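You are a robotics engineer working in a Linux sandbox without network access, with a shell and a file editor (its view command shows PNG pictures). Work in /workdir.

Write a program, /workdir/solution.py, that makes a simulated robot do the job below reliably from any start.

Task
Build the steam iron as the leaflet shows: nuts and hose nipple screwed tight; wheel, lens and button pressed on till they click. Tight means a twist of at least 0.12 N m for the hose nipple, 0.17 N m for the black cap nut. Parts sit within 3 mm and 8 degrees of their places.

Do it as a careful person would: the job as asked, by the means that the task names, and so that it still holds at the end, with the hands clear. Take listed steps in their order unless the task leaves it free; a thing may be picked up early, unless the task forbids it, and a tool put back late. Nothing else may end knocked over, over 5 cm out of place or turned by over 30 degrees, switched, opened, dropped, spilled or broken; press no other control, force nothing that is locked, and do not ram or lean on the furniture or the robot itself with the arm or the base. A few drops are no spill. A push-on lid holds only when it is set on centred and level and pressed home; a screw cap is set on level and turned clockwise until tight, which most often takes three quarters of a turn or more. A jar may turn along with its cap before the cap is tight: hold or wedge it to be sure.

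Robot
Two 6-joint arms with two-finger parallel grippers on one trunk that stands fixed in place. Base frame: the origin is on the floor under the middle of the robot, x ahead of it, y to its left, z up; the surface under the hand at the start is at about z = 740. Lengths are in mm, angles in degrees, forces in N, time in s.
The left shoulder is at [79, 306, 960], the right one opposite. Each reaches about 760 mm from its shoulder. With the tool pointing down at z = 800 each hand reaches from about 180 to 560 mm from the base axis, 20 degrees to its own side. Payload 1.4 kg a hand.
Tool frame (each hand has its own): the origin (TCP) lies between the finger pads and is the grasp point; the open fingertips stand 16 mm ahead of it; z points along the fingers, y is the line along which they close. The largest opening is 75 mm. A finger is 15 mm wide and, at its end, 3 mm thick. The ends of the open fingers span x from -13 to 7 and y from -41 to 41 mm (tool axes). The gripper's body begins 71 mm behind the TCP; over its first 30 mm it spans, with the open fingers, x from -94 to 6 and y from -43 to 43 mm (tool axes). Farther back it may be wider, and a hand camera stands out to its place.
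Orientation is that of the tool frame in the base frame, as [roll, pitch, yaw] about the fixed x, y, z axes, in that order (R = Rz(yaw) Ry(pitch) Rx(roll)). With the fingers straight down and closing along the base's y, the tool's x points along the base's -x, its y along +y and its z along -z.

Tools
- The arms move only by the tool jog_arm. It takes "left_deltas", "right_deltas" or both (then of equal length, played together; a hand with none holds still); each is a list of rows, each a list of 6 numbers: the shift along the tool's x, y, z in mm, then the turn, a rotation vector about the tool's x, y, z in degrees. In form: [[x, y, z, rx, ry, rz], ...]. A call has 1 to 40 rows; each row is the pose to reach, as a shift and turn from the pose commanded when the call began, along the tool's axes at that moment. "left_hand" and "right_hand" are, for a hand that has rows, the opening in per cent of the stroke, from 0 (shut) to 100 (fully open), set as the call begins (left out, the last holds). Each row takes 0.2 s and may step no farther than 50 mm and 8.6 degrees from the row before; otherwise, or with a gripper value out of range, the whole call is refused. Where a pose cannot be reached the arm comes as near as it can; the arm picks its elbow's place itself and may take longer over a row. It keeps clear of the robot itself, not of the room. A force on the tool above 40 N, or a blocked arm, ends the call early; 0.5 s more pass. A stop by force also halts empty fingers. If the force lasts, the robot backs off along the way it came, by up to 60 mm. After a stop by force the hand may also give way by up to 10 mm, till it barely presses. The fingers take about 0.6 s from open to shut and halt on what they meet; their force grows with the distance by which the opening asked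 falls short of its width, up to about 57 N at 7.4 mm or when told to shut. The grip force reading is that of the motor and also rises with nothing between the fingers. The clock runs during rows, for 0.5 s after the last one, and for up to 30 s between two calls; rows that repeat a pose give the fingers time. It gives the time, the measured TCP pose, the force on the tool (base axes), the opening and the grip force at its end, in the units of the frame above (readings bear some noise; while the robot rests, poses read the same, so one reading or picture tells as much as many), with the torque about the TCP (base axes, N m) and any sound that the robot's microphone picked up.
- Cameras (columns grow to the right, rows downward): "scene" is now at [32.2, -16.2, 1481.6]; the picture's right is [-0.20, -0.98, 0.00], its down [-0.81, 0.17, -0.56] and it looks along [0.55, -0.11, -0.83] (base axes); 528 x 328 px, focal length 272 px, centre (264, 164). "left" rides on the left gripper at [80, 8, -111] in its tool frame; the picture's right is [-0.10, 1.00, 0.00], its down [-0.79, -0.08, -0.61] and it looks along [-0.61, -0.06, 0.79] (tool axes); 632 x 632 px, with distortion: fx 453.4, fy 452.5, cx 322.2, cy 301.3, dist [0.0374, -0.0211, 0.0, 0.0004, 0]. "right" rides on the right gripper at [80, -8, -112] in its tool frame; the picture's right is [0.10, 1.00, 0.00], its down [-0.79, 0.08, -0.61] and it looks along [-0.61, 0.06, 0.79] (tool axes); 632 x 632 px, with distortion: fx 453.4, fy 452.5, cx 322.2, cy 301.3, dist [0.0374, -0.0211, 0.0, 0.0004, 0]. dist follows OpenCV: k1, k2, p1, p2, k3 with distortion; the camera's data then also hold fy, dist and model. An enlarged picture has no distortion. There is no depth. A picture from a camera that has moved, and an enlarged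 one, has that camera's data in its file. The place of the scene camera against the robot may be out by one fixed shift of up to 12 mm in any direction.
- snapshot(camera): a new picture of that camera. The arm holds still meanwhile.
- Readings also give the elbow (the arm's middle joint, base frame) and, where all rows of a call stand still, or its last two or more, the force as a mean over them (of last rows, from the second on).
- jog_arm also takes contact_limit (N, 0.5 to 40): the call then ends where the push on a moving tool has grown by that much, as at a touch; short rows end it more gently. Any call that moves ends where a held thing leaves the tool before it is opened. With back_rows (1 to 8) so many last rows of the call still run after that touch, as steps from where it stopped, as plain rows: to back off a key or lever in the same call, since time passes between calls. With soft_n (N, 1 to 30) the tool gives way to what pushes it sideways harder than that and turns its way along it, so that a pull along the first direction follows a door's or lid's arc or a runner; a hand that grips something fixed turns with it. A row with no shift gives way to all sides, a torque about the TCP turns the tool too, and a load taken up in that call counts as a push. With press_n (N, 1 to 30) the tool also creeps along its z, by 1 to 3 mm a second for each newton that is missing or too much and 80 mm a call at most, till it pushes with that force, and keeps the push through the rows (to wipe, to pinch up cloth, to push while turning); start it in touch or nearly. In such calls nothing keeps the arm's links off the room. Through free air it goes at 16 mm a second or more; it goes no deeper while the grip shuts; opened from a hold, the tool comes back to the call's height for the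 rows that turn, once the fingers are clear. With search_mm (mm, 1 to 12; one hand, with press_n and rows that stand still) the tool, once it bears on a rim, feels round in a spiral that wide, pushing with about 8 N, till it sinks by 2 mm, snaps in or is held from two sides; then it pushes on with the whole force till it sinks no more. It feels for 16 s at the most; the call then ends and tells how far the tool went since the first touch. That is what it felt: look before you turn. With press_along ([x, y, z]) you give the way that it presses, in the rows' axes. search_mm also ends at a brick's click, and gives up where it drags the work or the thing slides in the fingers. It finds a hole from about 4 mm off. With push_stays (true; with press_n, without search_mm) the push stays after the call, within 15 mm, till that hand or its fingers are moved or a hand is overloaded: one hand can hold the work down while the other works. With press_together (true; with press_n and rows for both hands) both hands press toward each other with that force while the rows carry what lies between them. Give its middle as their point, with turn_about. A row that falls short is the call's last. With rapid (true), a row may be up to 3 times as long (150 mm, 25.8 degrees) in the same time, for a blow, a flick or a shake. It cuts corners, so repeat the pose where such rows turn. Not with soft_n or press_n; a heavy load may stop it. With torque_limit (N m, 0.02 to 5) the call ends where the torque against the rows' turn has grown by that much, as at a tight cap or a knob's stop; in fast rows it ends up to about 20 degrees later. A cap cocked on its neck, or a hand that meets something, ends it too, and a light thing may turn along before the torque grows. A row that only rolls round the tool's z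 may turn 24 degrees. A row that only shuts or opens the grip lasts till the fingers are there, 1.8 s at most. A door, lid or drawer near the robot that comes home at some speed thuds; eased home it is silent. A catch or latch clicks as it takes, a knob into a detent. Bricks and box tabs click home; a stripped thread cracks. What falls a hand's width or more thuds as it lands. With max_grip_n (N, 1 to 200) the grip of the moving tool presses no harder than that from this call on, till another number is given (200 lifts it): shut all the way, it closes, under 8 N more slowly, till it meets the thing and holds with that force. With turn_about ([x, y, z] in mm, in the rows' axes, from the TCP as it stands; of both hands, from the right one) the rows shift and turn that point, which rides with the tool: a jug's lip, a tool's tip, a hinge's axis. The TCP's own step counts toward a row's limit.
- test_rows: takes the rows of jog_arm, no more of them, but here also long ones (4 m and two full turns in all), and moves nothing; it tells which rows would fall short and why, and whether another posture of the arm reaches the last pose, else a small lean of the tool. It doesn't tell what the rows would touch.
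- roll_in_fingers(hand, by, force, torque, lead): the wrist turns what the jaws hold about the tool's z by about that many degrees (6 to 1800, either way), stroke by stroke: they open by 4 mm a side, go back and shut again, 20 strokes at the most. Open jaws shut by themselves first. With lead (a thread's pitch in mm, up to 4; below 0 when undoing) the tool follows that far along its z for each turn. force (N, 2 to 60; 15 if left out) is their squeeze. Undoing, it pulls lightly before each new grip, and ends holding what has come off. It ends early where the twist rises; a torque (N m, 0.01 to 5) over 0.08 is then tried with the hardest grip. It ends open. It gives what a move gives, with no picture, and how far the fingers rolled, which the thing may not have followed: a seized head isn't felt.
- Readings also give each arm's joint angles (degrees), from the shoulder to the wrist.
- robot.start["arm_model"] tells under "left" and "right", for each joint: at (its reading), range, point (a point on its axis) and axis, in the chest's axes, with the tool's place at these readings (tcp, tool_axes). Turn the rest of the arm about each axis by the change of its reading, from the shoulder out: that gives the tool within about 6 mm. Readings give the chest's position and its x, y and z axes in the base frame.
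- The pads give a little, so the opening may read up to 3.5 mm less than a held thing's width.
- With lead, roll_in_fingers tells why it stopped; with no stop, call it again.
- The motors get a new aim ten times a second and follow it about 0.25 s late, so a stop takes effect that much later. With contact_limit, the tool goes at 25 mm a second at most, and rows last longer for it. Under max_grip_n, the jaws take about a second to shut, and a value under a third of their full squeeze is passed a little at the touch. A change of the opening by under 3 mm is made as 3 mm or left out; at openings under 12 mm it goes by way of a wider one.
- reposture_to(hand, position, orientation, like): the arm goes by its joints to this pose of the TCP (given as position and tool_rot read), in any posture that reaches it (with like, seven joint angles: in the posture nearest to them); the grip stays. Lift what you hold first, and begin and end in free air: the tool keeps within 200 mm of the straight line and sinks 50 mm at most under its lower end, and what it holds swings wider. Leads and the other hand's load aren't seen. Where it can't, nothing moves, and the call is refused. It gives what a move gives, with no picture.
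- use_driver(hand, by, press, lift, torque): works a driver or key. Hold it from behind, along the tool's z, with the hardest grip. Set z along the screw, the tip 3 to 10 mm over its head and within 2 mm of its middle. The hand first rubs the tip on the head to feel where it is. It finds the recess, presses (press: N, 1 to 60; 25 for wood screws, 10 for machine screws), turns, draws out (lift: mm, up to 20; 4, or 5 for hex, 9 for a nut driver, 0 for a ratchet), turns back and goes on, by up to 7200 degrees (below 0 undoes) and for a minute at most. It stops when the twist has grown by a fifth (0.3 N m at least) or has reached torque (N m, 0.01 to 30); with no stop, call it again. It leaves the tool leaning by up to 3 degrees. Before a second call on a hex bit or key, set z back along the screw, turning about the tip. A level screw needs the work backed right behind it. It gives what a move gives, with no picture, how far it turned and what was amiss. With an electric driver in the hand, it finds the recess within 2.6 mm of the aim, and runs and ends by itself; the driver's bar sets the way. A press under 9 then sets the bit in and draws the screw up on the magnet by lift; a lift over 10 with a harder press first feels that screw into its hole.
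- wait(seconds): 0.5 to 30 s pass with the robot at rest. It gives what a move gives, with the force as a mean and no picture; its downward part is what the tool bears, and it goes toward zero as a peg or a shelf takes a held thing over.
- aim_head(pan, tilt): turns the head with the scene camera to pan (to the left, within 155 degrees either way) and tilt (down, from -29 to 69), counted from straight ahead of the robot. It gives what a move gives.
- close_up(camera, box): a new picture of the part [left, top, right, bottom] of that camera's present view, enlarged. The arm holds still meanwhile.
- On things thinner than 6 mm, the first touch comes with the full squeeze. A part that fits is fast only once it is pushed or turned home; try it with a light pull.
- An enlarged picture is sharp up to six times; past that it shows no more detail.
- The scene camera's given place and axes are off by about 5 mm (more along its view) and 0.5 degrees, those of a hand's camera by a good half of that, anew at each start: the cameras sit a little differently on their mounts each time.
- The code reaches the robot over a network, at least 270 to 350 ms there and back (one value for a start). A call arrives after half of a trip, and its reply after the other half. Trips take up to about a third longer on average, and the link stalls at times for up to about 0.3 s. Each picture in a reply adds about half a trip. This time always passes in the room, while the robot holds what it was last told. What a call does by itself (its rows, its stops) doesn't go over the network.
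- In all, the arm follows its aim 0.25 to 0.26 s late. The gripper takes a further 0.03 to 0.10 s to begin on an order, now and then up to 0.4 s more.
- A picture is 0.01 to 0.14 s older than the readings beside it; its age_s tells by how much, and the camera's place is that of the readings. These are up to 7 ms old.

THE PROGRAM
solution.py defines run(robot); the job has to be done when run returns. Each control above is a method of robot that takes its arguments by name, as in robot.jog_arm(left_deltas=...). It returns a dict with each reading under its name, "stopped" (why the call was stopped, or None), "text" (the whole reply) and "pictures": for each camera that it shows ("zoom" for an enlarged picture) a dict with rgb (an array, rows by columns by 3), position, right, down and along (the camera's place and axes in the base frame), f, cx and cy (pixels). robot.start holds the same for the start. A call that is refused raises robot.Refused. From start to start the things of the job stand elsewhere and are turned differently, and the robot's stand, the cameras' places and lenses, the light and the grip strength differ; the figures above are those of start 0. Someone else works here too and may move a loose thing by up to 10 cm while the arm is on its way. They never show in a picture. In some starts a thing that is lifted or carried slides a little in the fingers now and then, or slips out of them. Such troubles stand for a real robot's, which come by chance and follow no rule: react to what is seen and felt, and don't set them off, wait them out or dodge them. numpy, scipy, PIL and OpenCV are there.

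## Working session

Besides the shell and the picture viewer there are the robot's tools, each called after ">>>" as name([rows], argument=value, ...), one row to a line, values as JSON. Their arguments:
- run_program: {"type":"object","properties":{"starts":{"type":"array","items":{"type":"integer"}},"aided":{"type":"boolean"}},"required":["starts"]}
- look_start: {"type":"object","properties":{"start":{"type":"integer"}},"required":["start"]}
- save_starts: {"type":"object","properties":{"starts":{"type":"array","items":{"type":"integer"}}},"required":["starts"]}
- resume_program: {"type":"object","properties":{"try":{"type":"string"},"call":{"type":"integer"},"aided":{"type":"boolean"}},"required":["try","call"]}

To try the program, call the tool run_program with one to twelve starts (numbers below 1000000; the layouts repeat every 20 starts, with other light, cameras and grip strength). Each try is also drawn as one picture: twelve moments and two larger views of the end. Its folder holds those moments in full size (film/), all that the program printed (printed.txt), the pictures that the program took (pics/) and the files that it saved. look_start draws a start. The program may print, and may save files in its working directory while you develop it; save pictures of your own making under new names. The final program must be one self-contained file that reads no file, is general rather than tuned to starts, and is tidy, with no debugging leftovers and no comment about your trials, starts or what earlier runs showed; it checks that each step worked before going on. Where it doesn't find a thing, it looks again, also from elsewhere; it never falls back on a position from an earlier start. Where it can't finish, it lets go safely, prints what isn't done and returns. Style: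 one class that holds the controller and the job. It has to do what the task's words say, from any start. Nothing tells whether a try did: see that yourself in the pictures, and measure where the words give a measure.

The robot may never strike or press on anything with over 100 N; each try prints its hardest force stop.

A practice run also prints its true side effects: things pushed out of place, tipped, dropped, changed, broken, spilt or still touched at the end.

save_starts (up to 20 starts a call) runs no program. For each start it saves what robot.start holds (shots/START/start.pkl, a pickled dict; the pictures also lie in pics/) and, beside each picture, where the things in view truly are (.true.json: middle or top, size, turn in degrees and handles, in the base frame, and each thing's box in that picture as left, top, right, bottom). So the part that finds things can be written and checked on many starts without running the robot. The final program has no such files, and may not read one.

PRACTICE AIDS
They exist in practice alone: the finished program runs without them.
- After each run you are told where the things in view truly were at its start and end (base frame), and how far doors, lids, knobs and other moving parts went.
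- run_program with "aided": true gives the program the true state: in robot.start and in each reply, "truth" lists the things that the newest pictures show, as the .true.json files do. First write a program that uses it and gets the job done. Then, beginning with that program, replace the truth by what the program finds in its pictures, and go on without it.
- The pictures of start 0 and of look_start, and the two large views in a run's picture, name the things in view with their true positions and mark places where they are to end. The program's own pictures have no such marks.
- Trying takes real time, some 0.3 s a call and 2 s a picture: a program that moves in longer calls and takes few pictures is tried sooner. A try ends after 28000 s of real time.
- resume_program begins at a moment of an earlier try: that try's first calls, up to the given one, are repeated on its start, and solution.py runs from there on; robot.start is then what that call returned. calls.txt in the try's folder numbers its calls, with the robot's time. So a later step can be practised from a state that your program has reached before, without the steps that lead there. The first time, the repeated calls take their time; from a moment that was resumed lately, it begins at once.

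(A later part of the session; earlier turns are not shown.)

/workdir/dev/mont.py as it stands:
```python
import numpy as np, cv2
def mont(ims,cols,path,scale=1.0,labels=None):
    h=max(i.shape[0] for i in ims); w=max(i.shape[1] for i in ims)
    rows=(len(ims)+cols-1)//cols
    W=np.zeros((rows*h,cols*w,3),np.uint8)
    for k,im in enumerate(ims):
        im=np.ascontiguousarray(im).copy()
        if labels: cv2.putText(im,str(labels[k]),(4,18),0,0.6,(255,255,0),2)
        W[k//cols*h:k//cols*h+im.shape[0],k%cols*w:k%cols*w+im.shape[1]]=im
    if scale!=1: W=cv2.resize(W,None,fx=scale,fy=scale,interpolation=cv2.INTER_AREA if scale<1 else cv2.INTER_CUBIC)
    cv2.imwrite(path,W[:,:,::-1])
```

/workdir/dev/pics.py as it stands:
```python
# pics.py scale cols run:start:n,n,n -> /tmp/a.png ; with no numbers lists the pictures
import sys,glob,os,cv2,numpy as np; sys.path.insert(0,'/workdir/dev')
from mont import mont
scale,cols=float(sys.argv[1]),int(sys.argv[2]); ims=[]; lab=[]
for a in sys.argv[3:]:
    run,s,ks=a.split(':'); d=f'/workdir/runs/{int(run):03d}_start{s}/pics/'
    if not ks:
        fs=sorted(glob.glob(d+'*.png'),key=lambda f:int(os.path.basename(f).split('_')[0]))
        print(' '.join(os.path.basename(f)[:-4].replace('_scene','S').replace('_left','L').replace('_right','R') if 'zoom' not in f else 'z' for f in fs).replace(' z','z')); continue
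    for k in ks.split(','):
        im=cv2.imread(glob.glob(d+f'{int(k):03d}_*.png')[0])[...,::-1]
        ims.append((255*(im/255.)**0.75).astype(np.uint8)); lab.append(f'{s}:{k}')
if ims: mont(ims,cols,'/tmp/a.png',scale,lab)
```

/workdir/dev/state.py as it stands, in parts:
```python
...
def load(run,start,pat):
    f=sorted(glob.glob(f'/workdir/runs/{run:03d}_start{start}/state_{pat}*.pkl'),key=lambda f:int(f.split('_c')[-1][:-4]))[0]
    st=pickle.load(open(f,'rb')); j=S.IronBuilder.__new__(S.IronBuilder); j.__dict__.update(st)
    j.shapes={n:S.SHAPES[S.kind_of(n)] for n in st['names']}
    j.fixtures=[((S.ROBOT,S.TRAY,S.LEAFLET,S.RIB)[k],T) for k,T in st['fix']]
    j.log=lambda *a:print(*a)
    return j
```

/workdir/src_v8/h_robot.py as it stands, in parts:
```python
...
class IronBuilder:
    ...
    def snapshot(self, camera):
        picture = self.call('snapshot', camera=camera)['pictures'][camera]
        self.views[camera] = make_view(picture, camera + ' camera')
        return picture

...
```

View /tmp/a.png

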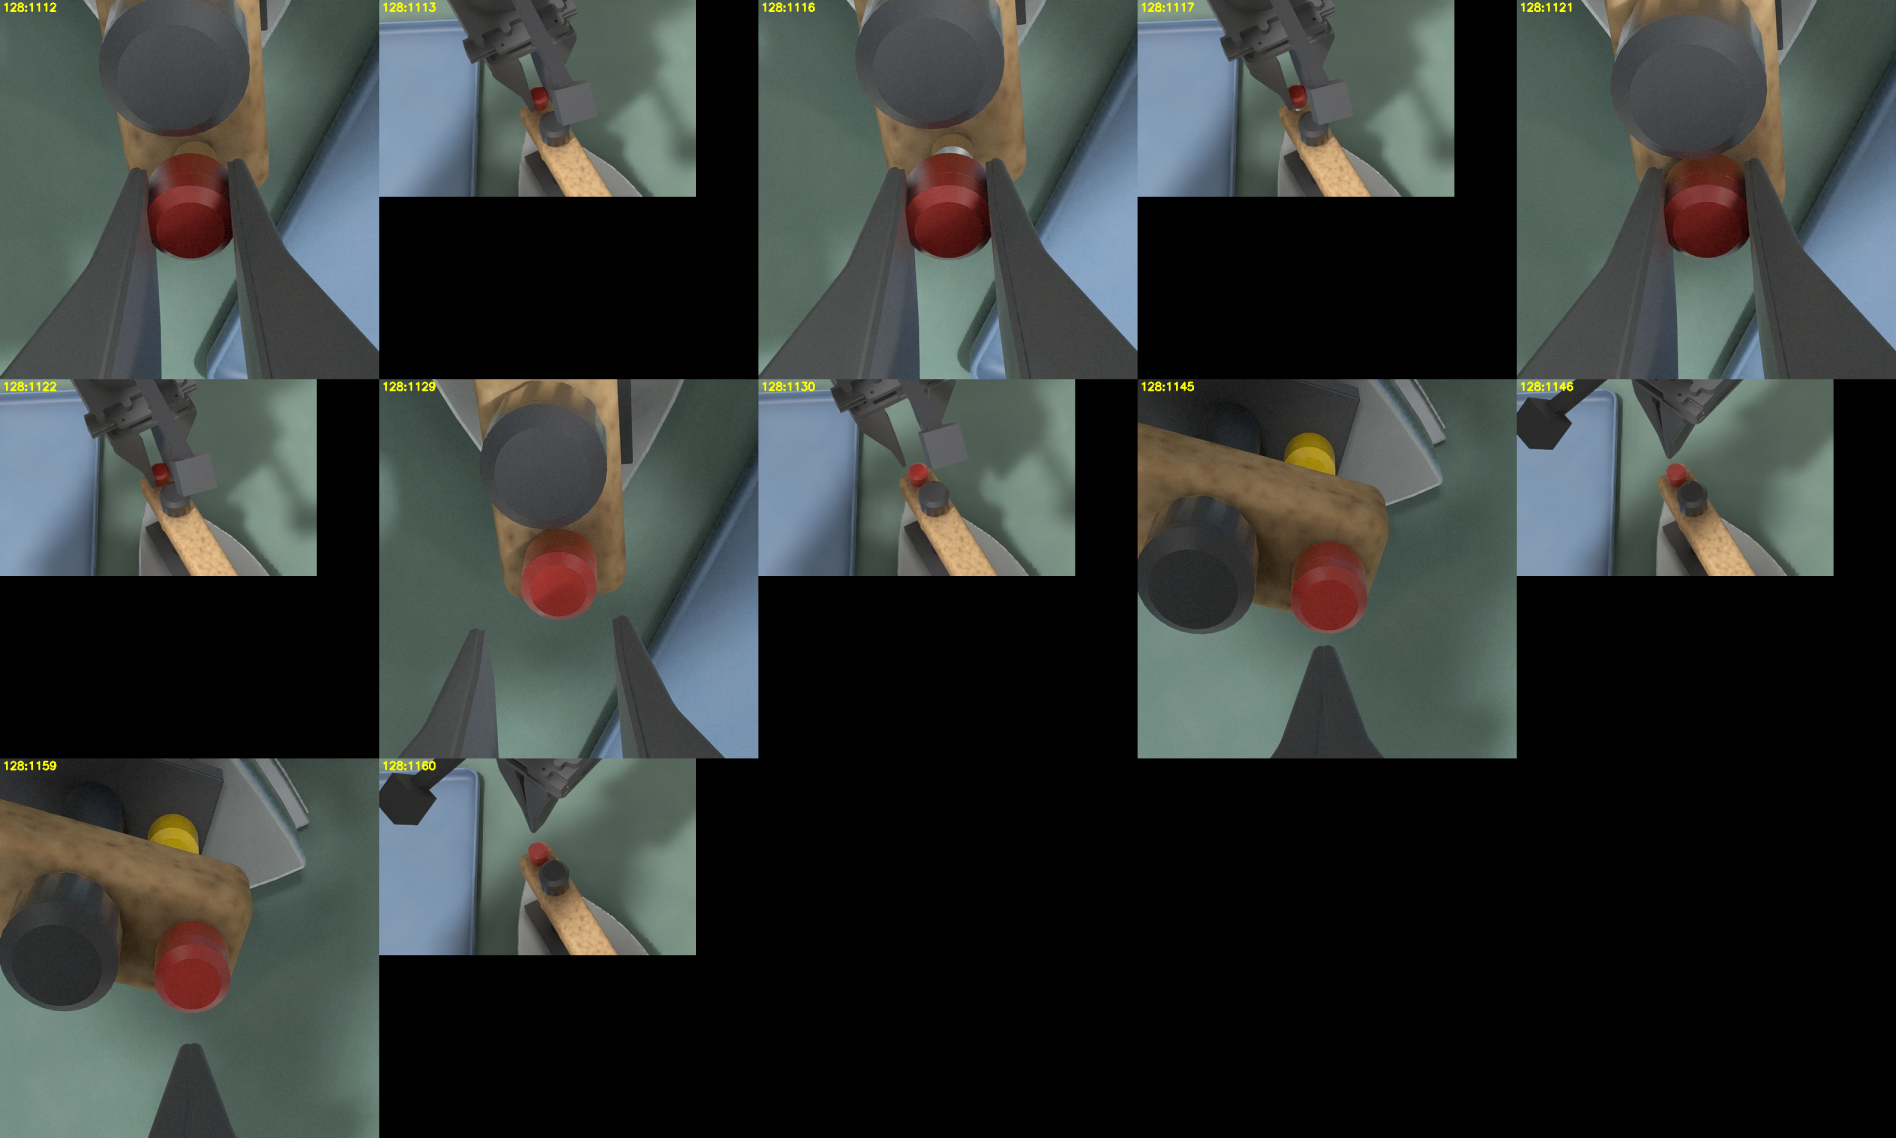

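```bash
cd /workdir && for k in wheel lens button; do echo == $k; grep -h -E "(seated|check) $k" runs/02[0-3]_start*/log.txt | awk '{print $3,$NF}' | sort | uniq -c; done; f=runs/023_start120/log.txt; n=$(grep -n "entered button" $f | head -1 | cut -d: -f1); sed -n "$((n-8)),$((n+8))p" $f | cut -c1-420
cat > solution.py <<'EOF'
import numpy as np
from scipy.spatial.transform import Rotation
def run(robot):
    def R(r): return Rotation.from_euler('xyz', r['left_tool_rot'], degrees=True).as_matrix()
    def show(tag, r):
        print(tag, r['clock'], r['left_position'], r['left_tool_rot'], r['left_ft_force'], r['left_joint angles'], r['stopped'],
              [l for l in r['text'].split('\n') if not l.startswith(('left', 'right', 'clock', 'chest', 'head'))])
    r = robot.start
    show('start', r)
    for k in range(3):
        r = robot.jog_arm(left_deltas=[[0]*6]*10, press_n=30, press_along=(-R(r)[2]).tolist())
        show('push', r)
    for k in range(8):
        r = robot.jog_arm(left_deltas=[(-2*R(r)[2]).tolist()+[0,0,0]]*3)
        show('deeper', r)
        if r['stopped']: break
    robot.snapshot(camera='scene')
EOF
```

```text
== wheel
     16 check True
     14 seated True
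== lens
      1 check False
     14 check True
      1 seated False
     13 seated True
== button
      1 check False
     14 check True
      1 seated False
     13 seated True
2661.5 c1307    drive left 5 left deg [0.0, -0.02, 0.0, 0.0, 0.23, 0.39] mm [-0.54  0.41  0.3 ] F [-1.5, 1.1, -1.7] w 14.40 q [-38, 35, 78, 67, -2, -104]
2661.5 c1310   look 223 1.6s [0.74 0.79] left hand moved [-0.56 -0.36 -0.16  0.36 -0.5   0.19] sole0:0.86/24 cove0:0.75/153 whee0:0.36/13 butt0:0.58/57 hand0:0.72/161 nut 0:0.61/117 cove1:0.79/55 butt1:0.79/142 hand1:0.71/139 wash1:0.78/12 nut 1:0.65/221 sole2:0.81/19 cove2:0.84/194 whee2:0.60/89 butt2:0.58/24 lens2:0.76/40 post2:0.58/23 post2:0.38/11 hand2:0.78/111 nut 2:0.65/80 nut 2:0.78/11
2661.5 c1310      load moved [-0.26 -0.53  0.97  0.29 -0.41  0.  ]
2661.5 c1310 hover button 0.69 [[1.1, 1.7, 13.1]] [0. 0.]
2667.6 c1311    drive left 7 left deg [-0.4, 0.03, 0.45, -0.52, -1.11, -0.19] mm [-0.95 -0.23 -2.69] F [3.5, -3.0, 7.7] w 14.40 q [-37, 36, 79, 66, 0, -102]
2668.8 c1312    drive left 1 left deg [0.0, 0.0, 0.03, 0.0, 0.0, -0.08] mm [-0.57  0.18 -0.35] F [-0.5, 0.2, 1.6] w 14.40 q [-37, 36, 79, 66, 0, -102]
2668.8 c1315   look 224 1.7s [0.75 0.78] left hand moved [-0.09  0.1   0.37 -0.02 -0.09 -0.05] sole0:0.87/28 cove0:0.78/167 whee0:0.50/23 butt0:0.56/57 post0:0.66/9 hand0:0.74/164 nut 0:0.57/125 cove1:0.81/82 butt1:0.78/141 lens1:0.80/13 hand1:0.70/115 wash1:0.79/10 nut 1:0.60/244 sole2:0.80/32 cove2:0.83/223 whee2:0.58/89 butt2:0.52/24 lens2:0.78/40 post2:0.55/23 post2:0.34/12 hand2:0.83/86 nut 2:0.69/80 nut 2:0.72/
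2668.8 c1315      load moved [ 0.01 -0.03  0.07 -0.02 -0.12  0.  ]
2668.8 c1315 entered button 4.41 [[0.3, 0.2, 1.6]] False
2675.3 c1316    text jog_arm heard: snap
2676.4 c1317 seated button 0.27 True
2677.6 c1318    drive left 1 left deg [-0.0, 0.04, 0.0, -0.02, -0.0, -0.0] mm [-0.41 -0.99 -0.62] F [-3.0, 2.4, -1.7] w 14.40 q [-37, 34, 82, 63, 2, -102]
2680.7 c1320    drive left 4 left deg [-0.13, -0.35, 0.66, -0.62, -0.06, -0.04] mm [-1.13 -1.38 -0.85] F [-0.5, 0.9, -4.3] w 22.60 q [-37, 34, 75, 71, 2, -102]
2680.7 c1323   look 225 1.9s [0.76 0.75] left hand moved [ 0.19  0.66 -0.61  0.2   0.02  0.04] sole0:0.85/36 cove0:0.83/149 whee0:0.40/15 hand0:0.70/143 nut 0:0.72/102 butt0:0.60/64 sole1:0.75/48 cove1:0.85/129 hand1:0.76/172 wash1:0.81/10 nut 1:0.72/233 butt1:0.74/181 sole2:0.87/33 cove2:0.84/223 whee2:0.59/89 lens2:0.77/39 post2:0.57/23 post2:0.38/11 hand2:0.83/117 nut 2:0.67/80 nut 2:0.83/12 butt2:0.75/47
2680.7 c1323 check button 17 0.72 [-0.5  -0.36] True
2685.8 c1324    drive left 1 left deg [0.0, 0.0, 0.11, -0.0, 0.0, -0.06] mm [-0.68 -0.52 -0.82] F [-0.1, 1.2, -1.2] w 22.60 q [-37, 34, 75, 71, 2, -102]
2692.3 c1326    drive left 21 left deg [-0.27, 0.49, -0.21, -0.01, 0.47, -0.02] mm [ 4.24  0.51 -1.72] F [3.1, 7.9, 1.5] w 30.30 q [76, 15, 94, 73, -1, -3]
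```

>>> resume_program(try="024_start128", call=1073)

```text
start 128: the program ran to its end; ended at 2327 s after 12 calls; force stops 0; side effects: press button is still touched; picture: runs/026_start128/film.png
truly, at the start (base frame, mm): soleplate middle [462.0, -10.0, 811.0], turned 18.0 degrees; heating element middle [521.0, 313.0, 755.0], turned -90.0 degrees; pressure plate middle [416.0, 295.0, 748.0], turned -88.0 degrees; thermostat middle [606.0, 164.0, 763.0], turned 96.0 degrees; thermal fuse middle [433.0, 178.0, 754.0], turned -87.0 degrees; steel cover middle [493.0, -335.0, 771.0], turned -90.0 degrees; cork handle middle [383.0, -310.0, 758.0], turned -90.0 degrees; white spacer middle [346.0, 339.0, 752.0], turned -88.0 degrees; handle post middle [303.0, -255.0, 766.0], turned -90.0 degrees; white spacer middle [291.0, 337.0, 752.0], turned -88.0 degrees; handle post middle [303.0, -315.0, 766.0], turned -90.0 degrees; black cap nut middle [291.0, 262.0, 753.0], turned 92.0 degrees; black cap nut middle [294.0, 187.0, 753.0], turned 92.0 degrees; thermostat wheel middle [363.0, 170.0, 751.0], turned 92.0 degrees; yellow lamp lens middle [350.0, 234.0, 750.0], turned 92.0 degrees; hose nipple middle [379.0, -432.0, 758.0], turned 90.0 degrees
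truly, at the end (base frame, mm): soleplate middle [350.0, 23.0, 811.0], turned -151.0 degrees; heating element middle [339.0, 17.0, 765.0], turned -150.0 degrees; pressure plate middle [339.0, 17.0, 767.0], turned -151.0 degrees; thermal fuse middle [362.0, 29.0, 775.0], turned -142.0 degrees; steel cover middle [349.0, 22.0, 782.0], turned -152.0 degrees; cork handle middle [347.0, 21.0, 859.0], turned -151.0 degrees; black cap nut middle [381.0, 40.0, 879.0], turned 136.0 degrees; black cap nut middle [298.0, -7.0, 879.0], turned -1.0 degrees; thermostat wheel middle [339.0, 16.0, 808.0], turned -40.0 degrees; yellow lamp lens middle [401.0, 50.0, 806.0], turned 161.0 degrees; hose nipple middle [297.0, -46.0, 814.0], turned 53.0 degrees; red steam button middle [404.0, 53.0, 873.0], turned -130.0 degrees; iron element tray middle [410.0, 252.0, 748.0], turned -87.0 degrees; iron leaflet middle [724.0, -126.0, 873.0], turned -95.0 degrees; iron cover tray middle [408.0, -339.0, 748.0], turned -90.0 degrees
start 2305.8 [399.4, 46.2, 899.3] [179.2, 1.5, 145.4] [3.2, -2.3, -1.8] [36.9, 45.8, 0.0, 58.6, 74.1, 90.8, 2.3] None []
push 2308.6 [400.3, 46.0, 895.6] [179.3, 4.5, 145.5] [3.9, -2.8, 18.5] [36.8, 42.3, 0.0, 65.2, 67.9, 90.8, 2.3] None []
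push 2311.6 [398.5, 47.0, 891.1] [179.4, 5.4, 145.5] [0.5, -0.3, 28.7] [36.9, 40.9, 0.0, 68.6, 65.1, 90.9, 2.4] None ['heard: snap']
push 2314.4 [398.5, 46.8, 890.5] [179.4, 5.8, 145.5] [-0.5, -0.5, 31.2] [36.9, 40.5, 0.0, 69.3, 64.4, 90.9, 2.4] None []
deeper 2316.0 [398.4, 47.2, 889.7] [179.4, 5.7, 145.5] [-0.9, -0.3, 32.0] [36.9, 40.6, 0.0, 69.4, 64.3, 90.9, 2.4] None []
deeper 2317.5 [398.4, 47.3, 887.9] [179.4, 5.7, 145.6] [0.7, -0.6, 31.5] [36.9, 40.7, 0.0, 69.7, 64.1, 90.9, 2.4] None []
deeper 2318.9 [398.3, 47.3, 886.6] [179.4, 5.6, 145.6] [-0.2, -0.6, 32.5] [36.9, 40.7, 0.0, 69.9, 63.8, 90.9, 2.4] None []
deeper 2320.5 [398.3, 47.4, 886.1] [179.4, 5.6, 145.6] [-0.3, -0.7, 33.3] [36.9, 40.7, 0.0, 70.1, 63.7, 90.9, 2.4] None []
deeper 2322.0 [398.1, 47.4, 885.9] [179.4, 5.6, 145.6] [0.0, 0.0, 33.2] [36.9, 40.7, 0.0, 70.1, 63.6, 90.9, 2.4] None []
deeper 2323.6 [398.1, 47.4, 885.7] [179.4, 5.7, 145.6] [-0.1, -1.0, 33.5] [36.9, 40.7, 0.0, 70.1, 63.6, 90.9, 2.4] None []
deeper 2325.2 [398.2, 47.3, 885.6] [179.4, 5.7, 145.6] [0.6, -0.7, 34.7] [36.9, 40.7, 0.0, 70.1, 63.5, 90.9, 2.4] None []
deeper 2326.7 [398.1, 47.0, 885.6] [179.4, 5.7, 145.6] [-2.5, 2.2, 33.7] [36.9, 40.7, 0.0, 70.2, 63.5, 90.9, 2.4] None []
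```

```bash
cd /workdir && grep -h -E "(entered|seated|check) fuse" runs/02[0-3]_start*/log.txt | cut -c1-100 | head -60; grep -h "truth" runs/0*_start*/log.txt | grep -o "fuse \[[^|]*" | awk '{$2="";$3="";print}' | grep -o "z\[.*\]" | sort | uniq -c | sort -rn | head
```

```text
 294.1 c149 entered fuse -2.52 [[2.3, 1.8, 10.5]] False
 320.8 c157 entered fuse -2.58 [[2.1, 3.2, 10.6]] False
 341.6 c173 entered fuse 1.25 [[-0.6, 0.5, 6.8]] False
 350.9 c180 entered fuse 5.81 [[-0.7, 0.9, 2.2]] False
 357.1 c182 seated fuse 1.65 False
 362.2 c188 check fuse 2 1.69 [-0.65  1.46] False
 244.7 c128 entered fuse 2.80 [[-0.2, -0.4, 5.2]] False
 251.3 c130 seated fuse 2.71 False
 256.7 c136 check fuse 2 3.08 [-1.38 -0.03] False
 252.2 c140 entered fuse 2.72 [[0.3, -0.6, 5.3]] False
 258.4 c142 seated fuse 2.21 False
 263.7 c148 check fuse 2 -0.00 [1.67 0.86] False
 580.1 c270 entered fuse 0.30 [[-0.1, 1.7, 7.7]] False
 606.4 c290 entered fuse 1.48 [[-0.1, -1.8, 6.5]] False
 641.0 c315 entered fuse 0.33 [[-0.1, 2.2, 7.7]] False
 669.1 c337 entered fuse 2.68 [[0.0, -2.0, 5.3]] False
 675.9 c339 seated fuse 1.12 False
 680.8 c346 check fuse 2 0.81 [-0.26 -2.34] False
 281.1 c144 entered fuse 4.42 [[-0.9, 0.0, 3.6]] False
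 287.4 c146 seated fuse 0.77 False
 292.4 c152 check fuse 2 0.51 [-0.42  0.66] False
 269.6 c141 entered fuse 1.73 [[-0.6, -0.2, 6.3]] False
 279.0 c148 entered fuse 6.39 [[-0.6, -0.1, 1.6]] False
 285.3 c150 seated fuse 0.55 False
 290.4 c156 check fuse 2 0.81 [-0.09 -0.51] False
 431.1 c212 entered fuse 1.52 [[-0.0, 0.5, 6.5]] False
 440.3 c219 entered fuse 5.87 [[-0.1, 1.4, 2.1]] False
 446.5 c221 seated fuse 2.01 False
 451.6 c227 check fuse 2 1.62 [0.54 1.75] False
 339.0 c177 entered fuse -3.02 [[1.5, 1.6, 11.0]] False
 363.6 c185 entered fuse 3.03 [[-1.6, 2.2, 5.0]] False
 369.7 c187 seated fuse 3.18 False
 374.8 c193 check fuse 2 -1.05 [-1.76  2.19] False
 290.7 c146 entered fuse 3.85 [[0.5, 0.4, 4.1]] False
 296.7 c148 seated fuse -0.62 False
 302.0 c154 check fuse 2 1.10 [0.53 1.28] False
 354.8 c170 entered fuse 6.99 [[-0.6, 0.2, 1.0]] False
 361.5 c172 seated fuse 0.67 False
 366.9 c178 check fuse 2 0.49 [-0.35  1.33] False
 318.7 c154 entered fuse 2.13 [[-0.6, 0.2, 5.9]] False
 328.6 c161 entered fuse 6.70 [[-1.0, 0.2, 1.3]] False
 335.5 c163 seated fuse 1.12 False
 340.6 c169 check fuse 2 0.79 [-0.15  1.26] False
 302.2 c154 entered fuse 1.94 [[-0.4, 0.0, 6.1]] False
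 312.4 c161 entered fuse 6.00 [[-1.2, 0.2, 2.0]] False
 319.6 c163 seated fuse 1.96 False
 324.9 c169 check fuse 2 0.59 [-0.47  0.16] False
 428.2 c204 entered fuse 1.26 [[-0.2, 0.5, 6.7]] False
 438.4 c211 entered fuse 5.63 [[-1.3, -0.3, 2.4]] False
 448.5 c213 seated fuse 1.91 False
 453.6 c219 check fuse 2 0.88 [-1.24  1.24] False
 259.9 c126 entered fuse 4.41 [[-0.1, 0.0, 3.6]] False
 266.8 c128 seated fuse 0.68 False
 272.3 c134 check fuse 2 0.82 [-0.66  1.04] False
 283.0 c142 entered fuse 1.08 [[-0.1, -0.2, 6.9]] False
 292.9 c149 entered fuse 4.23 [[-0.9, 0.4, 3.8]] False
 299.5 c151 seated fuse 2.92 False
 304.8 c157 check fuse 2 3.24 [-0.57  1.15] False
    131 z[23.0, 44.0]
     24 z[24.0, 45.0]
     19 z[23.0, 45.0]
     15 z[25.0, 47.0]
      9 z[25.0, 46.0]
      8 z[23.0, 46.0]
      5 z[24.0, 46.0]
```

```bash
cd /workdir && cat runs/024_start131/printed.txt; python3 dev/pics.py 0.5 4 24:131: | cut -c1-1500; grep -n "JOINT_LOW\|JOINT_HIGH\|FOREARM_BEND" src/a_geom.py | head -5; cat dev/m.sh; wc dev/mock.py
```

```text
Setback: the left arm was stopped: stopped in row 16 (left hand): the held thing left the tool; the commanded pose is now the measured one
Setback: the fingers did not get down to the element
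Setback: the fingers did not get down to the element
Setback: the fingers did not get down to the element
Setback: the fingers did not get down to the element
Setback: the fingers did not get down to the element
Setback: the fingers did not get down to the element
Not done: element, plate, fuse, thermostat, spacer, spacer, cover, wheel, lens, nipple, post, post, handle, washer, washer, nut, nut, button
000S 000L 000R 010Szzzzzz 019L 021L 051Szzzzzz 060L 062L 080L 083L 086L 093L 100L 102L 111Lzz 117Lzz 137Lzz 142L 147L 150L 151Lzz 155L 164L 170L 173R 176R 194Szzzzzz 202Rzz 205Rzz 210R 228Szzzzzz 236R 238R 257Szzzzzz 265Rzz 268Rzz 273R 285Szzzzzz 293R 295R 308Szzzzzz 316R 318R
18:UPPER_ARM, FOREARM, FOREARM_BEND, WRIST = 264.0, 252.24, np.radians(13.76), 74.0
20:JOINT_LOW = np.radians([-135, -45, 28, -84, -78, -114])
21:JOINT_HIGH = np.radians([135, 112, 165, 84, 78, 114])
95:    pitch = np.array([q[1], q[1] + q[2] - FOREARM_BEND, q[1] + q[2] + q[3]])
112:    elbow = bend + FOREARM_BEND
#!/bin/bash
timeout 550 python3 /workdir/dev/mock.py "$@" 2>&1 | awk '/^==/{printf "\n%s ",$0;next} /way/{printf "%s:%s ",$2,$4;next} /witness|near/{next} {sub(/^ +/,""); printf "[%s] ",$0}' | cut -c1-2500; echo
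  40  166 2477 dev/mock.py
```

```bash
cd /workdir && grep -l "did not get down" runs/0*_start*/log.txt; for f in $(grep -l "did not get down" runs/02*_start*/log.txt); do n=$(grep -n "did not get down" $f | head -1 | cut -d: -f1); echo $f; sed -n "$((n-16)),$((n+14))p" $f | cut -c1-260; done; python3 -c "
import pickle
s=pickle.load(open('shots/126/start.pkl','rb'))
for j in s['arm_model']['left']['joints'] if 'joints' in s['arm_model']['left'] else [s['arm_model']['left']]: print(j)
"
```

```text
runs/011_start17/log.txt
runs/015_start14/log.txt
runs/015_start9/log.txt
runs/016_start13/log.txt
runs/016_start3/log.txt
runs/017_start5/log.txt
runs/020_start11/log.txt
runs/020_start3/log.txt
runs/021_start106/log.txt
runs/023_start123/log.txt
runs/020_start11/log.txt
  93.3 c37    drive right 27 left deg [-0.02, 1.0, 1.44, -1.05, -0.4, -0.11] mm [ -2.08  -1.08 -14.7 ] F [6.3, -0.9, 3.1] w 49.00 q [2, 63, 32, 83, -13, 93]
  93.3 c38   look 4 0.7s [0.8] right hand moved [ 1.84 -7.03  3.02  1.4   0.53 -2.61] cove0:0.80/487 hand0:0.78/165 post0:0.79/43 post0:0.72/24 wash0:0.73/39 wash0:0.74/28
  97.2 c39    drive right 8 left deg [0.05, -0.01, 1.28, -0.82, -0.04, -0.03] mm [-2.01 -0.89 -5.28] F [-14.0, -2.0, 0.5] w 49.00 q [3, 69, 34, 76, -12, 92]
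  97.2 c40   look 5 0.3s [0.77] right hand moved [-3.02  0.03 -0.45 -0.21 -0.99 -0.08] cove0:0.77/568 hand0:0.75/175
 100.0 c41    drive right 4 left deg [-0.12, 0.77, 0.21, 0.01, -0.3, 0.15] mm [-2.33  0.91 -7.32] F [-14.1, 1.0, 1.1] w 49.00 q [3, 71, 31, 77, -12, 92]
 102.1 c42    drive right 5 left deg [0.0, 1.52, -1.51, 0.67, 0.0, -0.18] mm [-0.79 -0.46 -7.01] F [2.6, 0.9, 3.5] w 49.00 q [3, 70, 33, 76, -12, 91]
 103.8 c43    drive right 3 left deg [0.0, 0.29, 0.76, -0.25, 0.0, 0.15] mm [-2.28 -0.31 -5.94] F [-4.9, -0.2, 2.5] w 49.00 q [3, 71, 32, 77, -12, 93]
 105.4 c44    drive right 3 left deg [0.0, 0.75, -0.18, 0.0, 0.0, 0.03] mm [-1.35  0.43 -6.06] F [-6.0, -0.3, 2.7] w 49.00 q [3, 71, 32, 77, -12, 92]
 107.5 c45    drive right 5 left deg [0.0, 0.88, -0.5, 0.27, 0.0, -0.26] mm [-1.79 -0.48 -5.83] F [-3.2, -0.1, 2.7] w 49.00 q [3, 70, 33, 76, -12, 92]
 109.5 c46    drive right 5 left deg [0.0, 0.63, 0.0, 0.0, 0.0, 0.14] mm [-1.55 -0.3  -5.65] F [1.7, -0.8, 2.6] w 49.00 q [3, 70, 33, 76, -12, 92]
 111.6 c47    drive right 5 left deg [-0.06, 0.95, -0.54, 0.41, -0.2, 0.24] mm [-2.02 -0.36 -5.59] F [-0.1, 0.5, 3.2] w 49.00 q [3, 74, 31, 74, -12, 92]
 113.3 c48    drive right 3 left deg [0.0, 0.69, -0.23, 0.18, 0.0, -0.05] mm [-2.2   0.02 -5.24] F [-1.6, -0.1, 3.1] w 49.00 q [3, 74, 32, 74, -12, 92]
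 115.3 c49    drive right 5 left deg [0.0, 0.63, -0.05, 0.0, 0.0, -0.15] mm [-1.81 -0.18 -5.54] F [3.5, 0.6, 1.9] w 49.00 q [3, 74, 32, 74, -12, 92]
 117.0 c50    drive right 3 left deg [0.0, 0.11, 0.99, -0.42, 0.0, 0.0] mm [-2.31 -0.18 -5.21] F [-6.4, -0.5, 1.1] w 49.00 q [3, 74, 31, 75, -12, 92]
 118.6 c51    drive right 3 left deg [0.0, 1.05, -0.92, 0.39, 0.0, -0.15] mm [-1.21  0.04 -5.44] F [-2.8, 0.4, 2.8] w 49.00 q [3, 74, 32, 74, -12, 91]
 120.3 c52    drive right 3 left deg [0.0, 0.15, 0.84, -0.35, 0.0, -0.11] mm [-2.2  -0.38 -4.97] F [-5.0, -0.6, 1.0] w 49.00 q [3, 74, 31, 75, -12, 92]
 120.3 c52 SETBACK the fingers did not get down to the cover
 121.5 c53    drive right 1 left deg [0.0, -0.29, 0.65, -0.25, 0.0, -0.06] mm [-0.45 -0.64 -0.18] F [-6.9, -0.9, -0.9] w 49.00 q [3, 74, 30, 75, -12, 92]
 122.8 c54 DROP TEST plate 1 0.02 left 18
 129.0 c55    drive right 26 left deg [0.01, 0.28, -0.31, 0.17, -0.04, -0.24] mm [ 1.38 -0.   -0.11] F [2.0, -7.9, 3.0] w 57.00 q [-73, 16, 94, 71, 2, -6]
 137.1 c56    drive left 34 left deg [0.05, 0.61, -0.41, 0.37, -0.28, -0.18] mm [-1.36  3.05 -2.32] F [0.5, 1.3, 3.5] w 63.10 q [-3, 54, 66, 62, 2, 84]
 137.1 c57   look 6 0.6s [0.82] left hand moved [ 2.88 -5.17  1.19  0.17 -1.54  0.27] plat0:0.82/290 elem0:0.76/302 whee0:0.62/42 nut 0:0.80/22 nut 0:0.74/76 spac0:0.74/60 butt0:0.72/63 fuse0:0.56/62
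 140.3 c58    drive left 5 left deg [0.04, 0.07, -0.15, -0.15, -0.07, -0.08] mm [ 1.04 -1.23  0.29] F [-2.9, -1.4, 2.7] w 63.10 q [-2, 57, 68, 60, 2, 84]
 140.3 c59   look 7 0.5s [0.81] left hand moved [-0.36  0.37 -0.12 -0.01  0.21  0.05] plat0:0.81/308 elem0:0.75/202 whee0:0.63/24 nut 0:0.74/69 spac0:0.73/65 butt0:0.71/66 fuse0:0.55/25
 142.8 c60    drive left 2 left deg [-0.07, 0.02, 0.19, 0.05, -0.06, -0.11] mm [-1.57 -1.01 -0.51] F [2.3, 1.2, 2.7] w 63.10 q [-2, 57, 68, 59, 2, 84]
 144.8 c61    drive left 4 left deg [-0.07, 0.03, 0.64, -0.41, -0.06, -0.11] mm [-2.35 -0.6  -2.37] F [0.4, 0.4, 3.7] w 63.10 q [-2, 58, 68, 57, 2, 84]
 146.8 c62    drive left 5 left deg [0.0, 0.24, 0.16, 0.0, 0.0, -0.21] mm [-1.72 -0.7  -2.36] F [-5.1, 0.0, 2.9] w 63.10 q [-2, 58, 68, 57, 2, 84]
 148.9 c63    drive left 5 left deg [0.0, 0.25, -0.04, 0.0, 0.0, 0.15] mm [-0.41 -0.08 -1.4 ] F [-5.5, 0.1, 2.6] w 63.10 q [-2, 58, 68, 57, 2, 82]
 155.9 c65    drive left 21 left deg [0.2, -0.36, 0.48, -0.42, -0.77, 0.19] mm [0.75 4.63 1.55] F [1.5, 0.5, 0.9] w 51.80 q [-18, 39, 78, 63, -8, 73]
 164.4 c67    drive left 30 left deg [0.11, 0.17, 0.45, -0.35, -0.08, 0.05] mm [-0.28  0.05 -2.87] F [4.6, 8.5, 1.9] w 74.80 q [73, 20, 88, 75, 2, 1]
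 165.7 c77 survey iron [(0.6, [369.0, -5.0], -89), (0.23, [597.0, -233.0], 88), (0.24, [368.0, -6.0], 93), (0.18, [372.0, 12.0], -94)]
runs/020_start3/log.txt
 649.2 c295   look 34 0.5s [0.72] right hand moved [-2.41 -3.73  5.65 -3.85 -1.23 -1.89] cove0:0.17/534 hand0:0.44/52 cove1:0.13/783 cove2:0.72/503 hand2:0.45/32
 654.7 c296    drive right 6 left deg [-0.11, 0.11, -0.46, 0.5, -0.16, -0.04] mm [ 0.26 -0.57  1.26] F [-10.4, 4.8, 1.0] w 48.70 q [-22, 50, 70, 70, -12, -48]
 654.7 c297   look 35 0.2s [0.15] right hand moved [ 0.6  -0.   -0.76  0.38 -0.16  0.33] cove0:0.15/539 hand0:0.48/62
 654.7 c297   look 36 0.3s [0.17] right hand moved [ 0.28  0.57  3.01 -0.02  0.27  0.12] cove0:0.17/462 hand0:0.57/62
 654.7 c300   look 37 0.5s [0.7] right hand moved [-5.72 -2.49 -0.15 -0.36  0.19 -2.48] cove0:0.15/625 hand0:0.28/66 cove1:0.14/780 cove2:0.70/483 hand2:0.61/42
 659.7 c301    drive right 5 left deg [0.0, 0.05, -0.03, 0.12, -0.02, -0.03] mm [-0.63 -1.36 -0.09] F [-11.4, 4.0, -0.3] w 48.70 q [-20, 52, 67, 72, -12, -51]
 659.7 c302   look 38 0.2s [0.17] right hand moved [-1.25 -0.86 -0.87  0.13  0.06 -0.07] cove0:0.17/562 hand0:0.56/73
 659.7 c302   look 39 0.3s [0.19] right hand moved [ 0.08 -0.18  0.17 -0.23 -0.19  0.02] cove0:0.19/522 hand0:0.56/73
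 659.7 c305   look 40 0.5s [0.69] right hand moved [-1.7  -1.02 -0.74 -0.22 -0.06 -0.17] cove0:0.17/557 hand0:0.47/56 cove1:0.16/729 cove2:0.69/487 hand2:0.32/30
 664.3 c306    drive right 2 left deg [0.01, -0.14, 0.36, -0.13, -0.06, 0.11] mm [-1.13 -0.91 -0.25] F [-11.5, 4.3, -0.3] w 48.70 q [-20, 53, 66, 72, -12, -51]
 666.3 c307    drive right 5 left deg [0.11, 0.12, 1.34, -1.71, 0.01, -0.25] mm [-0.99 -0.72 -6.48] F [4.8, -3.4, 8.0] w 49.00 q [-20, 53, 68, 69, -12, -50]
 668.4 c308    drive right 5 left deg [0.0, 0.94, -0.12, -0.52, -0.27, 0.0] mm [ 0.31  0.99 -6.54] F [-7.6, 2.2, 5.5] w 49.00 q [-20, 53, 69, 69, -12, -50]
 670.4 c309    drive right 5 left deg [0.0, 0.77, 0.19, -0.62, -0.35, 0.0] mm [-0.1   0.7  -6.44] F [-10.7, 1.8, 5.9] w 49.00 q [-20, 53, 68, 69, -12, -50]
 672.5 c310    drive right 5 left deg [0.0, 0.83, 0.08, -0.48, -0.36, 0.0] mm [-0.08  1.19 -6.34] F [-9.5, 3.1, 6.3] w 49.00 q [-20, 53, 68, 69, -12, -50]
 674.5 c311    drive right 5 left deg [0.0, 0.62, 0.4, -0.77, -0.3, 0.0] mm [-0.16  0.98 -6.24] F [-8.8, 2.6, 5.5] w 49.00 q [-20, 54, 68, 69, -12, -50]
 676.6 c312    drive right 5 left deg [0.0, 0.73, 0.19, -0.6, -0.31, 0.0] mm [-0.01  0.87 -6.16] F [-10.2, 2.6, 4.5] w 49.00 q [-20, 54, 68, 69, -12, -50]
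 676.6 c312 SETBACK the fingers did not get down to the cover
 677.8 c313    drive right 1 left deg [0.0, 0.11, 0.0, -0.21, 0.0, -0.0] mm [ 0.75 -0.19 -1.42] F [0.3, -1.2, 2.6] w 49.00 q [-20, 54, 68, 70, -12, -50]
 680.4 c315    drive left 1 left deg [0.13, -0.63, -0.08, 0.06, 0.05, 0.06] mm [-1.39  0.07  3.35] F [-3.2, -6.6, -2.3] w 74.50 q [71, 17, 93, 76, 0, -3]
 686.2 c316    drive right 24 left deg [0.14, -0.09, -0.26, 0.74, 0.04, -0.05] mm [1.13 2.57 2.11] F [2.8, -9.1, 1.6] w 56.80 q [-72, 22, 87, 74, 2, -8]
runs/021_start106/log.txt
  13.2 c16 survey washer [(0.75, [448.0, -513.0]), (0.72, [451.0, -461.0]), (0.27, [433.0, 308.0]), (0.27, [487.0, 313.0])]
  13.2 c16 station cost 337.58 58.77
  13.2 c16 station [ 561.32 -120.35] -139.02 -> [409.49 -60.33] -90.34 edge 354.28 75.04
  13.2 c16 shift 5.12 right 702 30
  43.1 c17    drive right 23 left deg [0.06, -0.56, 2.48, -2.31, -0.05, -0.01] mm [ 3.63  0.51 -5.37] F [-2.4, -2.3, 0.1] w 16.30 q [17, 54, 27, 88, 12, 66]
  43.1 c18   look 1 0.7s [0.75] right hand moved [-21.29   6.76   2.57   0.85  -2.75   0.07] sole0:0.75/289 cove0:0.73/230 hand0:0.85/95 post0:0.83/36 post0:0.81/42 nipp0:0.51/57
  46.8 c19    drive right 8 left deg [0.11, 0.9, -0.64, 0.73, 0.22, 0.13] mm [-2.32  0.91 -4.29] F [-3.6, -0.1, 1.8] w 16.30 q [16, 58, 33, 85, 11, 65]
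  46.8 c20   look 2 1.2s [0.76] right hand moved [ 0.21 -0.08 -0.19  0.25  0.    0.2 ] sole0:0.76/422 cove0:0.81/74 hand0:0.81/98 post0:0.77/40 post0:0.80/45 nipp0:0.54/58 wash0:0.68/10
  49.6 c21    drive right 4 left deg [0.09, 0.37, 0.64, -0.19, 0.17, -0.02] mm [-1.04 -1.31 -5.6 ] F [-8.4, -4.4, -0.6] w 16.30 q [16, 59, 32, 86, 12, 65]
  51.6 c22    drive right 5 left deg [0.0, 0.67, -0.41, 0.32, 0.0, 0.11] mm [-0.9  -0.3  -3.82] F [-3.5, -1.5, -0.9] w 16.30 q [16, 58, 33, 85, 12, 65]
  54.4 c23    drive right 9 left deg [0.03, 3.38, 1.92, -7.45, -1.66, 1.84] mm [ 16.22   9.59 -37.91] F [0.7, -1.9, 10.0] w 16.00 q [16, 62, 36, 82, 14, 63]
  56.0 c24    drive right 3 left deg [0.13, 3.51, -0.06, -6.22, -1.0, 0.97] mm [ 18.35  11.12 -30.28] F [-9.1, -3.6, 9.1] w 16.00 q [16, 63, 36, 82, 13, 63]
  57.6 c25    drive right 3 left deg [0.3, 2.17, 0.64, -6.41, -0.77, 0.77] mm [ 17.16  11.46 -22.4 ] F [-7.0, -2.7, 8.4] w 16.00 q [16, 66, 35, 81, 11, 65]
  59.5 c26    drive right 5 left deg [0.08, 2.48, -0.0, -5.55, -0.87, 1.14] mm [ 16.41   9.62 -21.85] F [-9.6, -3.4, 8.0] w 16.00 q [16, 66, 35, 81, 11, 65]
  61.6 c27    drive right 5 left deg [0.05, 2.16, 0.55, -5.81, -0.85, 1.24] mm [ 16.78   9.45 -21.75] F [-11.1, -4.6, 7.2] w 16.00 q [16, 66, 35, 81, 11, 66]
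  63.2 c28    drive right 3 left deg [0.0, 1.99, 0.83, -5.8, 0.0, 1.13] mm [ 16.61   6.75 -21.67] F [-12.4, -5.3, 6.4] w 16.00 q [16, 66, 34, 81, 11, 67]
  63.2 c28 SETBACK 0 the fingers did not get down to the soleplate
  64.4 c29    drive right 1 left deg [0.07, 0.1, -0.11, -0.18, 0.0, 0.0] mm [ 0.84  2.57 -0.6 ] F [-5.9, -2.0, -1.3] w 16.30 q [16, 66, 34, 82, 11, 67]
  72.6 c31    drive right 26 left deg [-0.1, -0.08, 0.41, -0.26, 0.08, -0.12] mm [-0.5   0.94 -1.23] F [3.4, -7.8, 2.6] w 24.30 q [-71, 18, 91, 74, 0, -1]
  73.9 c41 survey iron [(0.77, [573.0, -113.0], -139), (0.18, [542.0, -140.0], 40), (0.3, [573.0, -113.0], 41), (0.21, [676.0, -458.0], -94)]
  73.9 c41 survey cover [(0.59, [654.0, -442.0]), (0.26, [654.0, -441.0]), (0.16, [653.0, -453.0])]
  73.9 c41 survey plate [(0.8, [556.0, 270.0]), (0.62, [556.0, 270.0]), (0.1, [575.0, 203.0])]
  73.9 c41 survey handle [(0.68, [547.0, -408.0]), (0.61, [548.0, -390.0]), (0.28, [550.0, -369.0])]
  73.9 c41 survey element [(0.77, [648.0, 270.0])]
  73.9 c41 survey thermostat [(0.63, [771.0, 190.0]), (0.29, [771.0, 190.0]), (0.19, [770.0, 189.0])]
  73.9 c41 survey wheel [(0.77, [510.0, 143.0])]
  73.9 c41 survey post [(0.82, [468.0, -398.0]), (0.82, [472.0, -338.0]), (0.18, [426.0, 152.0]), (0.13, [418.0, 224.0])]
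  73.9 c41 survey nut [(0.77, [434.0, 231.0]), (0.76, [441.0, 157.0])]
  73.9 c41 survey nipple [(0.65, [534.0, -518.0]), (0.3, [534.0, -518.0]), (0.25, [534.0, -518.0])]
  73.9 c41 survey spacer [(0.83, [430.0, 306.0]), (0.83, [484.0, 311.0]), (0.09, [631.0, 202.0])]
  73.9 c41 survey lens [(0.73, [494.0, 207.0])]
runs/023_start123/log.txt
 108.7 c39    drive left 26 left deg [0.06, 0.56, 0.57, -0.45, 0.08, 0.14] mm [-1.78  1.51 -6.9 ] F [1.8, 0.8, 0.3] w 27.00 q [4, 67, 30, 82, 0, -6]
 108.7 c40   look 4 0.6s [0.77] left hand moved [-19.77  -6.49   1.08  -0.78  -2.6   -2.17] elem0:0.77/392 ther0:0.60/101
 112.3 c41    drive left 7 left deg [0.04, 0.32, 1.62, 0.17, -0.12, -0.04] mm [-8.6  -1.83 -7.9 ] F [0.5, -1.3, 3.0] w 27.00 q [4, 73, 29, 79, -1, -8]
 112.3 c42   look 5 0.8s [0.56] left hand moved [ 2.36  5.92  4.01 -0.01 -0.42 -0.35] elem0:0.56/437 ther0:0.61/122
 112.3 c42   look 6 0.9s [0.56] left hand moved [-0.08  6.35  4.67 -0.2  -0.38  1.16] elem0:0.56/436 ther0:0.08/128
 115.8 c43    drive left 5 left deg [-0.05, 1.71, -0.58, 0.71, 0.07, 0.16] mm [ -5.84   0.39 -10.82] F [1.4, 1.3, 2.2] w 27.00 q [3, 72, 33, 76, -1, -9]
 115.8 c44   look 7 0.3s [0.6] left hand moved [ 0.01 -0.61  0.79  0.21 -0.09 -0.21] elem0:0.60/385 ther0:0.62/118
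 118.7 c45    drive left 5 left deg [0.07, 1.25, -0.36, 0.01, 0.2, 0.22] mm [-2.02  0.72 -8.6 ] F [-6.0, 0.1, 1.6] w 27.00 q [3, 74, 31, 78, -1, -9]
 120.7 c46    drive left 5 left deg [0.0, -0.02, 1.25, -0.5, 0.0, 0.01] mm [-3.63 -0.63 -4.43] F [-6.3, -0.7, 1.7] w 27.00 q [3, 75, 29, 78, -1, -9]
 122.8 c47    drive left 5 left deg [0.0, 1.52, -2.45, 0.93, 0.0, 0.0] mm [ 1.53  0.66 -2.67] F [-7.1, 0.4, 1.3] w 27.00 q [3, 74, 32, 77, -1, -9]
 124.6 c48    drive left 4 left deg [0.07, 2.11, -0.1, -1.59, 0.15, 0.03] mm [ -0.21   0.41 -17.82] F [-7.3, 0.9, 7.3] w 27.00 q [3, 74, 33, 76, -1, -9]
 126.2 c49    drive left 3 left deg [0.0, 2.05, -0.68, -3.44, 0.0, 0.0] mm [ 10.31   0.73 -16.95] F [-1.7, -0.6, 7.6] w 27.00 q [3, 73, 34, 75, -1, -9]
 127.8 c50    drive left 3 left deg [0.0, 2.74, 0.16, -5.11, 0.0, 0.0] mm [ 11.28   0.39 -26.62] F [-4.6, 0.6, 8.7] w 27.00 q [3, 74, 34, 75, -1, -9]
 129.5 c51    drive left 3 left deg [0.0, 2.62, 0.39, -5.04, 0.0, 0.0] mm [ 10.89   0.19 -26.56] F [-7.4, -0.2, 9.7] w 27.00 q [3, 74, 33, 75, -1, -9]
 131.1 c52    drive left 3 left deg [0.0, 1.86, 1.98, -5.73, 0.0, 0.0] mm [  9.17   0.37 -26.76] F [-11.6, -0.4, 10.0] w 27.00 q [3, 75, 31, 76, -1, -9]
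 132.8 c53    drive left 3 left deg [0.0, 2.0, 1.91, -4.89, -0.02, 0.0] mm [  5.68   0.02 -26.95] F [-7.2, 0.2, 9.8] w 27.00 q [3, 76, 29, 77, -1, -9]
 132.8 c53 SETBACK 0 the fingers did not get down to the element 
 134.0 c54    drive left 1 left deg [0.0, 0.7, -1.16, 0.35, 0.0, 0.0] mm [ 0.9   0.27 -1.26] F [5.0, 0.2, 1.5] w 27.00 q [3, 75, 30, 77, -1, -9]
 140.5 c56    drive left 22 left deg [0.04, 0.36, -0.57, 0.61, 0.68, -0.09] mm [ 2.93 -1.25  0.8 ] F [3.9, 8.7, 2.5] w 35.00 q [72, 19, 89, 74, -2, -7]
 141.8 c66 survey iron [(0.47, [341.0, 23.0], -151), (0.78, [341.0, 23.0], -151), (0.38, [504.0, -271.0], -81), (0.18, [339.0, 30.0], 20), (0.18, [495.0, -252.0], -75)]
 141.8 c66 survey cover [(0.75, [487.0, -261.0]), (0.28, [486.0, -260.0]), (0.17, [488.0, -272.0])]
 141.8 c66 survey plate [(0.8, [411.0, 385.0]), (0.64, [411.0, 385.0]), (0.16, [447.0, 359.0])]
 141.8 c66 survey handle [(0.8, [375.0, -248.0]), (0.7, [373.0, -230.0]), (0.25, [382.0, -300.0])]
 141.8 c66 survey element [(0.75, [489.0, 365.0])]
 141.8 c66 survey thermostat [(0.59, [564.0, 263.0]), (0.23, [564.0, 263.0]), (0.14, [577.0, 269.0])]
 141.8 c66 survey wheel [(0.76, [375.0, 256.0])]
 141.8 c66 survey post [(0.82, [296.0, -254.0]), (0.81, [289.0, -195.0]), (0.22, [295.0, 255.0]), (0.21, [284.0, 325.0])]
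 141.8 c66 survey nut [(0.75, [293.0, 337.0]), (0.73, [306.0, 264.0])]
 141.8 c66 survey nipple [(0.5, [385.0, -360.0]), (0.13, [348.0, 311.0]), (0.1, [390.0, -365.0])]
 141.8 c66 survey spacer [(0.81, [283.0, 411.0]), (0.79, [337.0, 420.0])]
 141.8 c66 survey lens [(0.73, [355.0, 317.0])]
{'at': [-21.84, 6.89, 0.0, 102.76, 71.76, 91.01, -20.9], 'range': [[-148.0, 173.0], [-88.0, 118.0], [0.0, 0.0], [2.0, 175.0], [-88.0, 88.0], [2.0, 178.0], [-118.0, 118.0]], 'point': [[60.0, 300.0, -40.9], [78.6, 307.4, 0.0], [78.6, 307.4, 0.0], [108.0, 319.2, 262.1], [340.9, 412.5, 236.2], [375.8, 426.6, 161.3], [338.1, 412.1, 127.0]], 'axis': [[0.0, 0.0, -1.0], [-0.372, 0.9282, 0.0], [0.0, 0.0, 0.0], [-0.372, 0.9282, 0.0], [-0.372, 0.9282, 0.0], [0.9279, 0.3719, -0.0246], [0.0294, -0.0072, 0.9995]], 'slides': [False, False, False, False, False, False, False], 'tcp': [290.3, 412.4, -2.7], 'tool_axes': [[-0.9994, -0.0164, 0.0293], [-0.0161, 0.9998, 0.0077], [-0.0294, 0.0072, -0.9995]]}
```

```bash
cd /workdir && cat dev/mock.py; python3 dev/pics.py 0.6 4 24:131:170,173,176,202,203,205,206,210
```

```text
# kinematic dry run of the whole job on saved survey maps
import sys,pickle,glob,time,os; sys.path.insert(0,'/workdir'); os.chdir('/tmp')
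import solution as S, numpy as np
class R:
    class Refused(Exception): pass
class Mock(S.IronBuilder):
    w={'left':75.,'right':75.}; n=0; surveyed=False; want=0
    def log(s,*a):
        if a[0] in ('way','stop','shift','rake','witness','SETBACK','near'): print('  ',*[np.round(x,1).tolist() if isinstance(x,(float,np.ndarray)) else x for x in a],flush=True)
    def begin(s): pass
    def find_mounts(s):
        for h in S.SIDE: s.frames[h]=(None,s.tool(h)); s.frames[h+' camera']=(h,S.inverse(s.read(h))@S.camera_pose(s.robot.start['pictures'][h]))
        s.frames['scene camera']=(None,S.camera_pose(s.robot.start['pictures']['scene']))
    def head_map(s): return S.table_map(s.pics,S.camera_pose(s.pics[0]))
    def survey(s):
        if not s.surveyed: s.surveyed=True; super().survey()
    def drive(s,hand,goals,opening=None,**k):
        q=np.array(goals); world=s.world()
        if len(q)>12:
            room=min(min([S.clearance(S.gripper_shape(20),S.forward(hand,a),world,20)]) for a in q)
            if room<8: s.log('near',hand,len(q),float(room))
        s.angles[hand]=goals[-1]; s.parked.discard(hand); s.watching.discard(hand)
        if opening is not None: s.w[hand]=opening
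        return {'stopped':None,hand+'_ft_torque':[0,0,1.],hand+'_gripper_force':1}
    def width(s,hand): return s.w[hand]
    def take(s,hand,name,hold,spin): s.want=S.holds(S.kind_of(name))[1][hold]; super().take(hand,name,hold,spin)
    def set_fingers(s,hand,o): s.w[hand]=max(o,s.want)
    def look(s,*a):
        for h in S.SIDE: s.frames[h]=(None,s.tool(h))
        return True
    def examine(s,name,g): print('   examine',name,s.where(name)[:3,3].round(),round(np.degrees(S.yaw_of(s.where(name))))); s.disturbed.discard(name); return True
    def push(s,*a,**k): s.snapped=True
    def tighten(s,name):
        h=super().tighten(name); s.frames[name]=(S.IRON,S.pose(S.STEPS[s.done][1])); return h
for f in sorted(glob.glob('/workdir/runs/007_start*/data.pkl')):
    k=int(f.split('start')[1].split('/')[0])
    if str(k) not in sys.argv[1:]: continue
    r=R(); r.start=pickle.load(open(f'/workdir/shots/{k}/start.pkl','rb')); j=Mock(r)
    for h in S.SIDE: j.error_doubt[h]*=.01
    j.pics=[p for n,p in pickle.load(open(f,'rb'))[0].items() if n!='full']; print('==',k); t=time.time(); j.build(); print('cpu',time.time()-t)Traceback (most recent call last):
  File "/workdir/dev/pics.py", line 11, in <module>
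    im=cv2.imread(glob.glob(d+f'{int(k):03d}_*.png')[0])[...,::-1]
                  ~~~~~~~~~~~~~~~~~~~~~~~~~~~~~~~~~~^^^
IndexError: list index out of range
```

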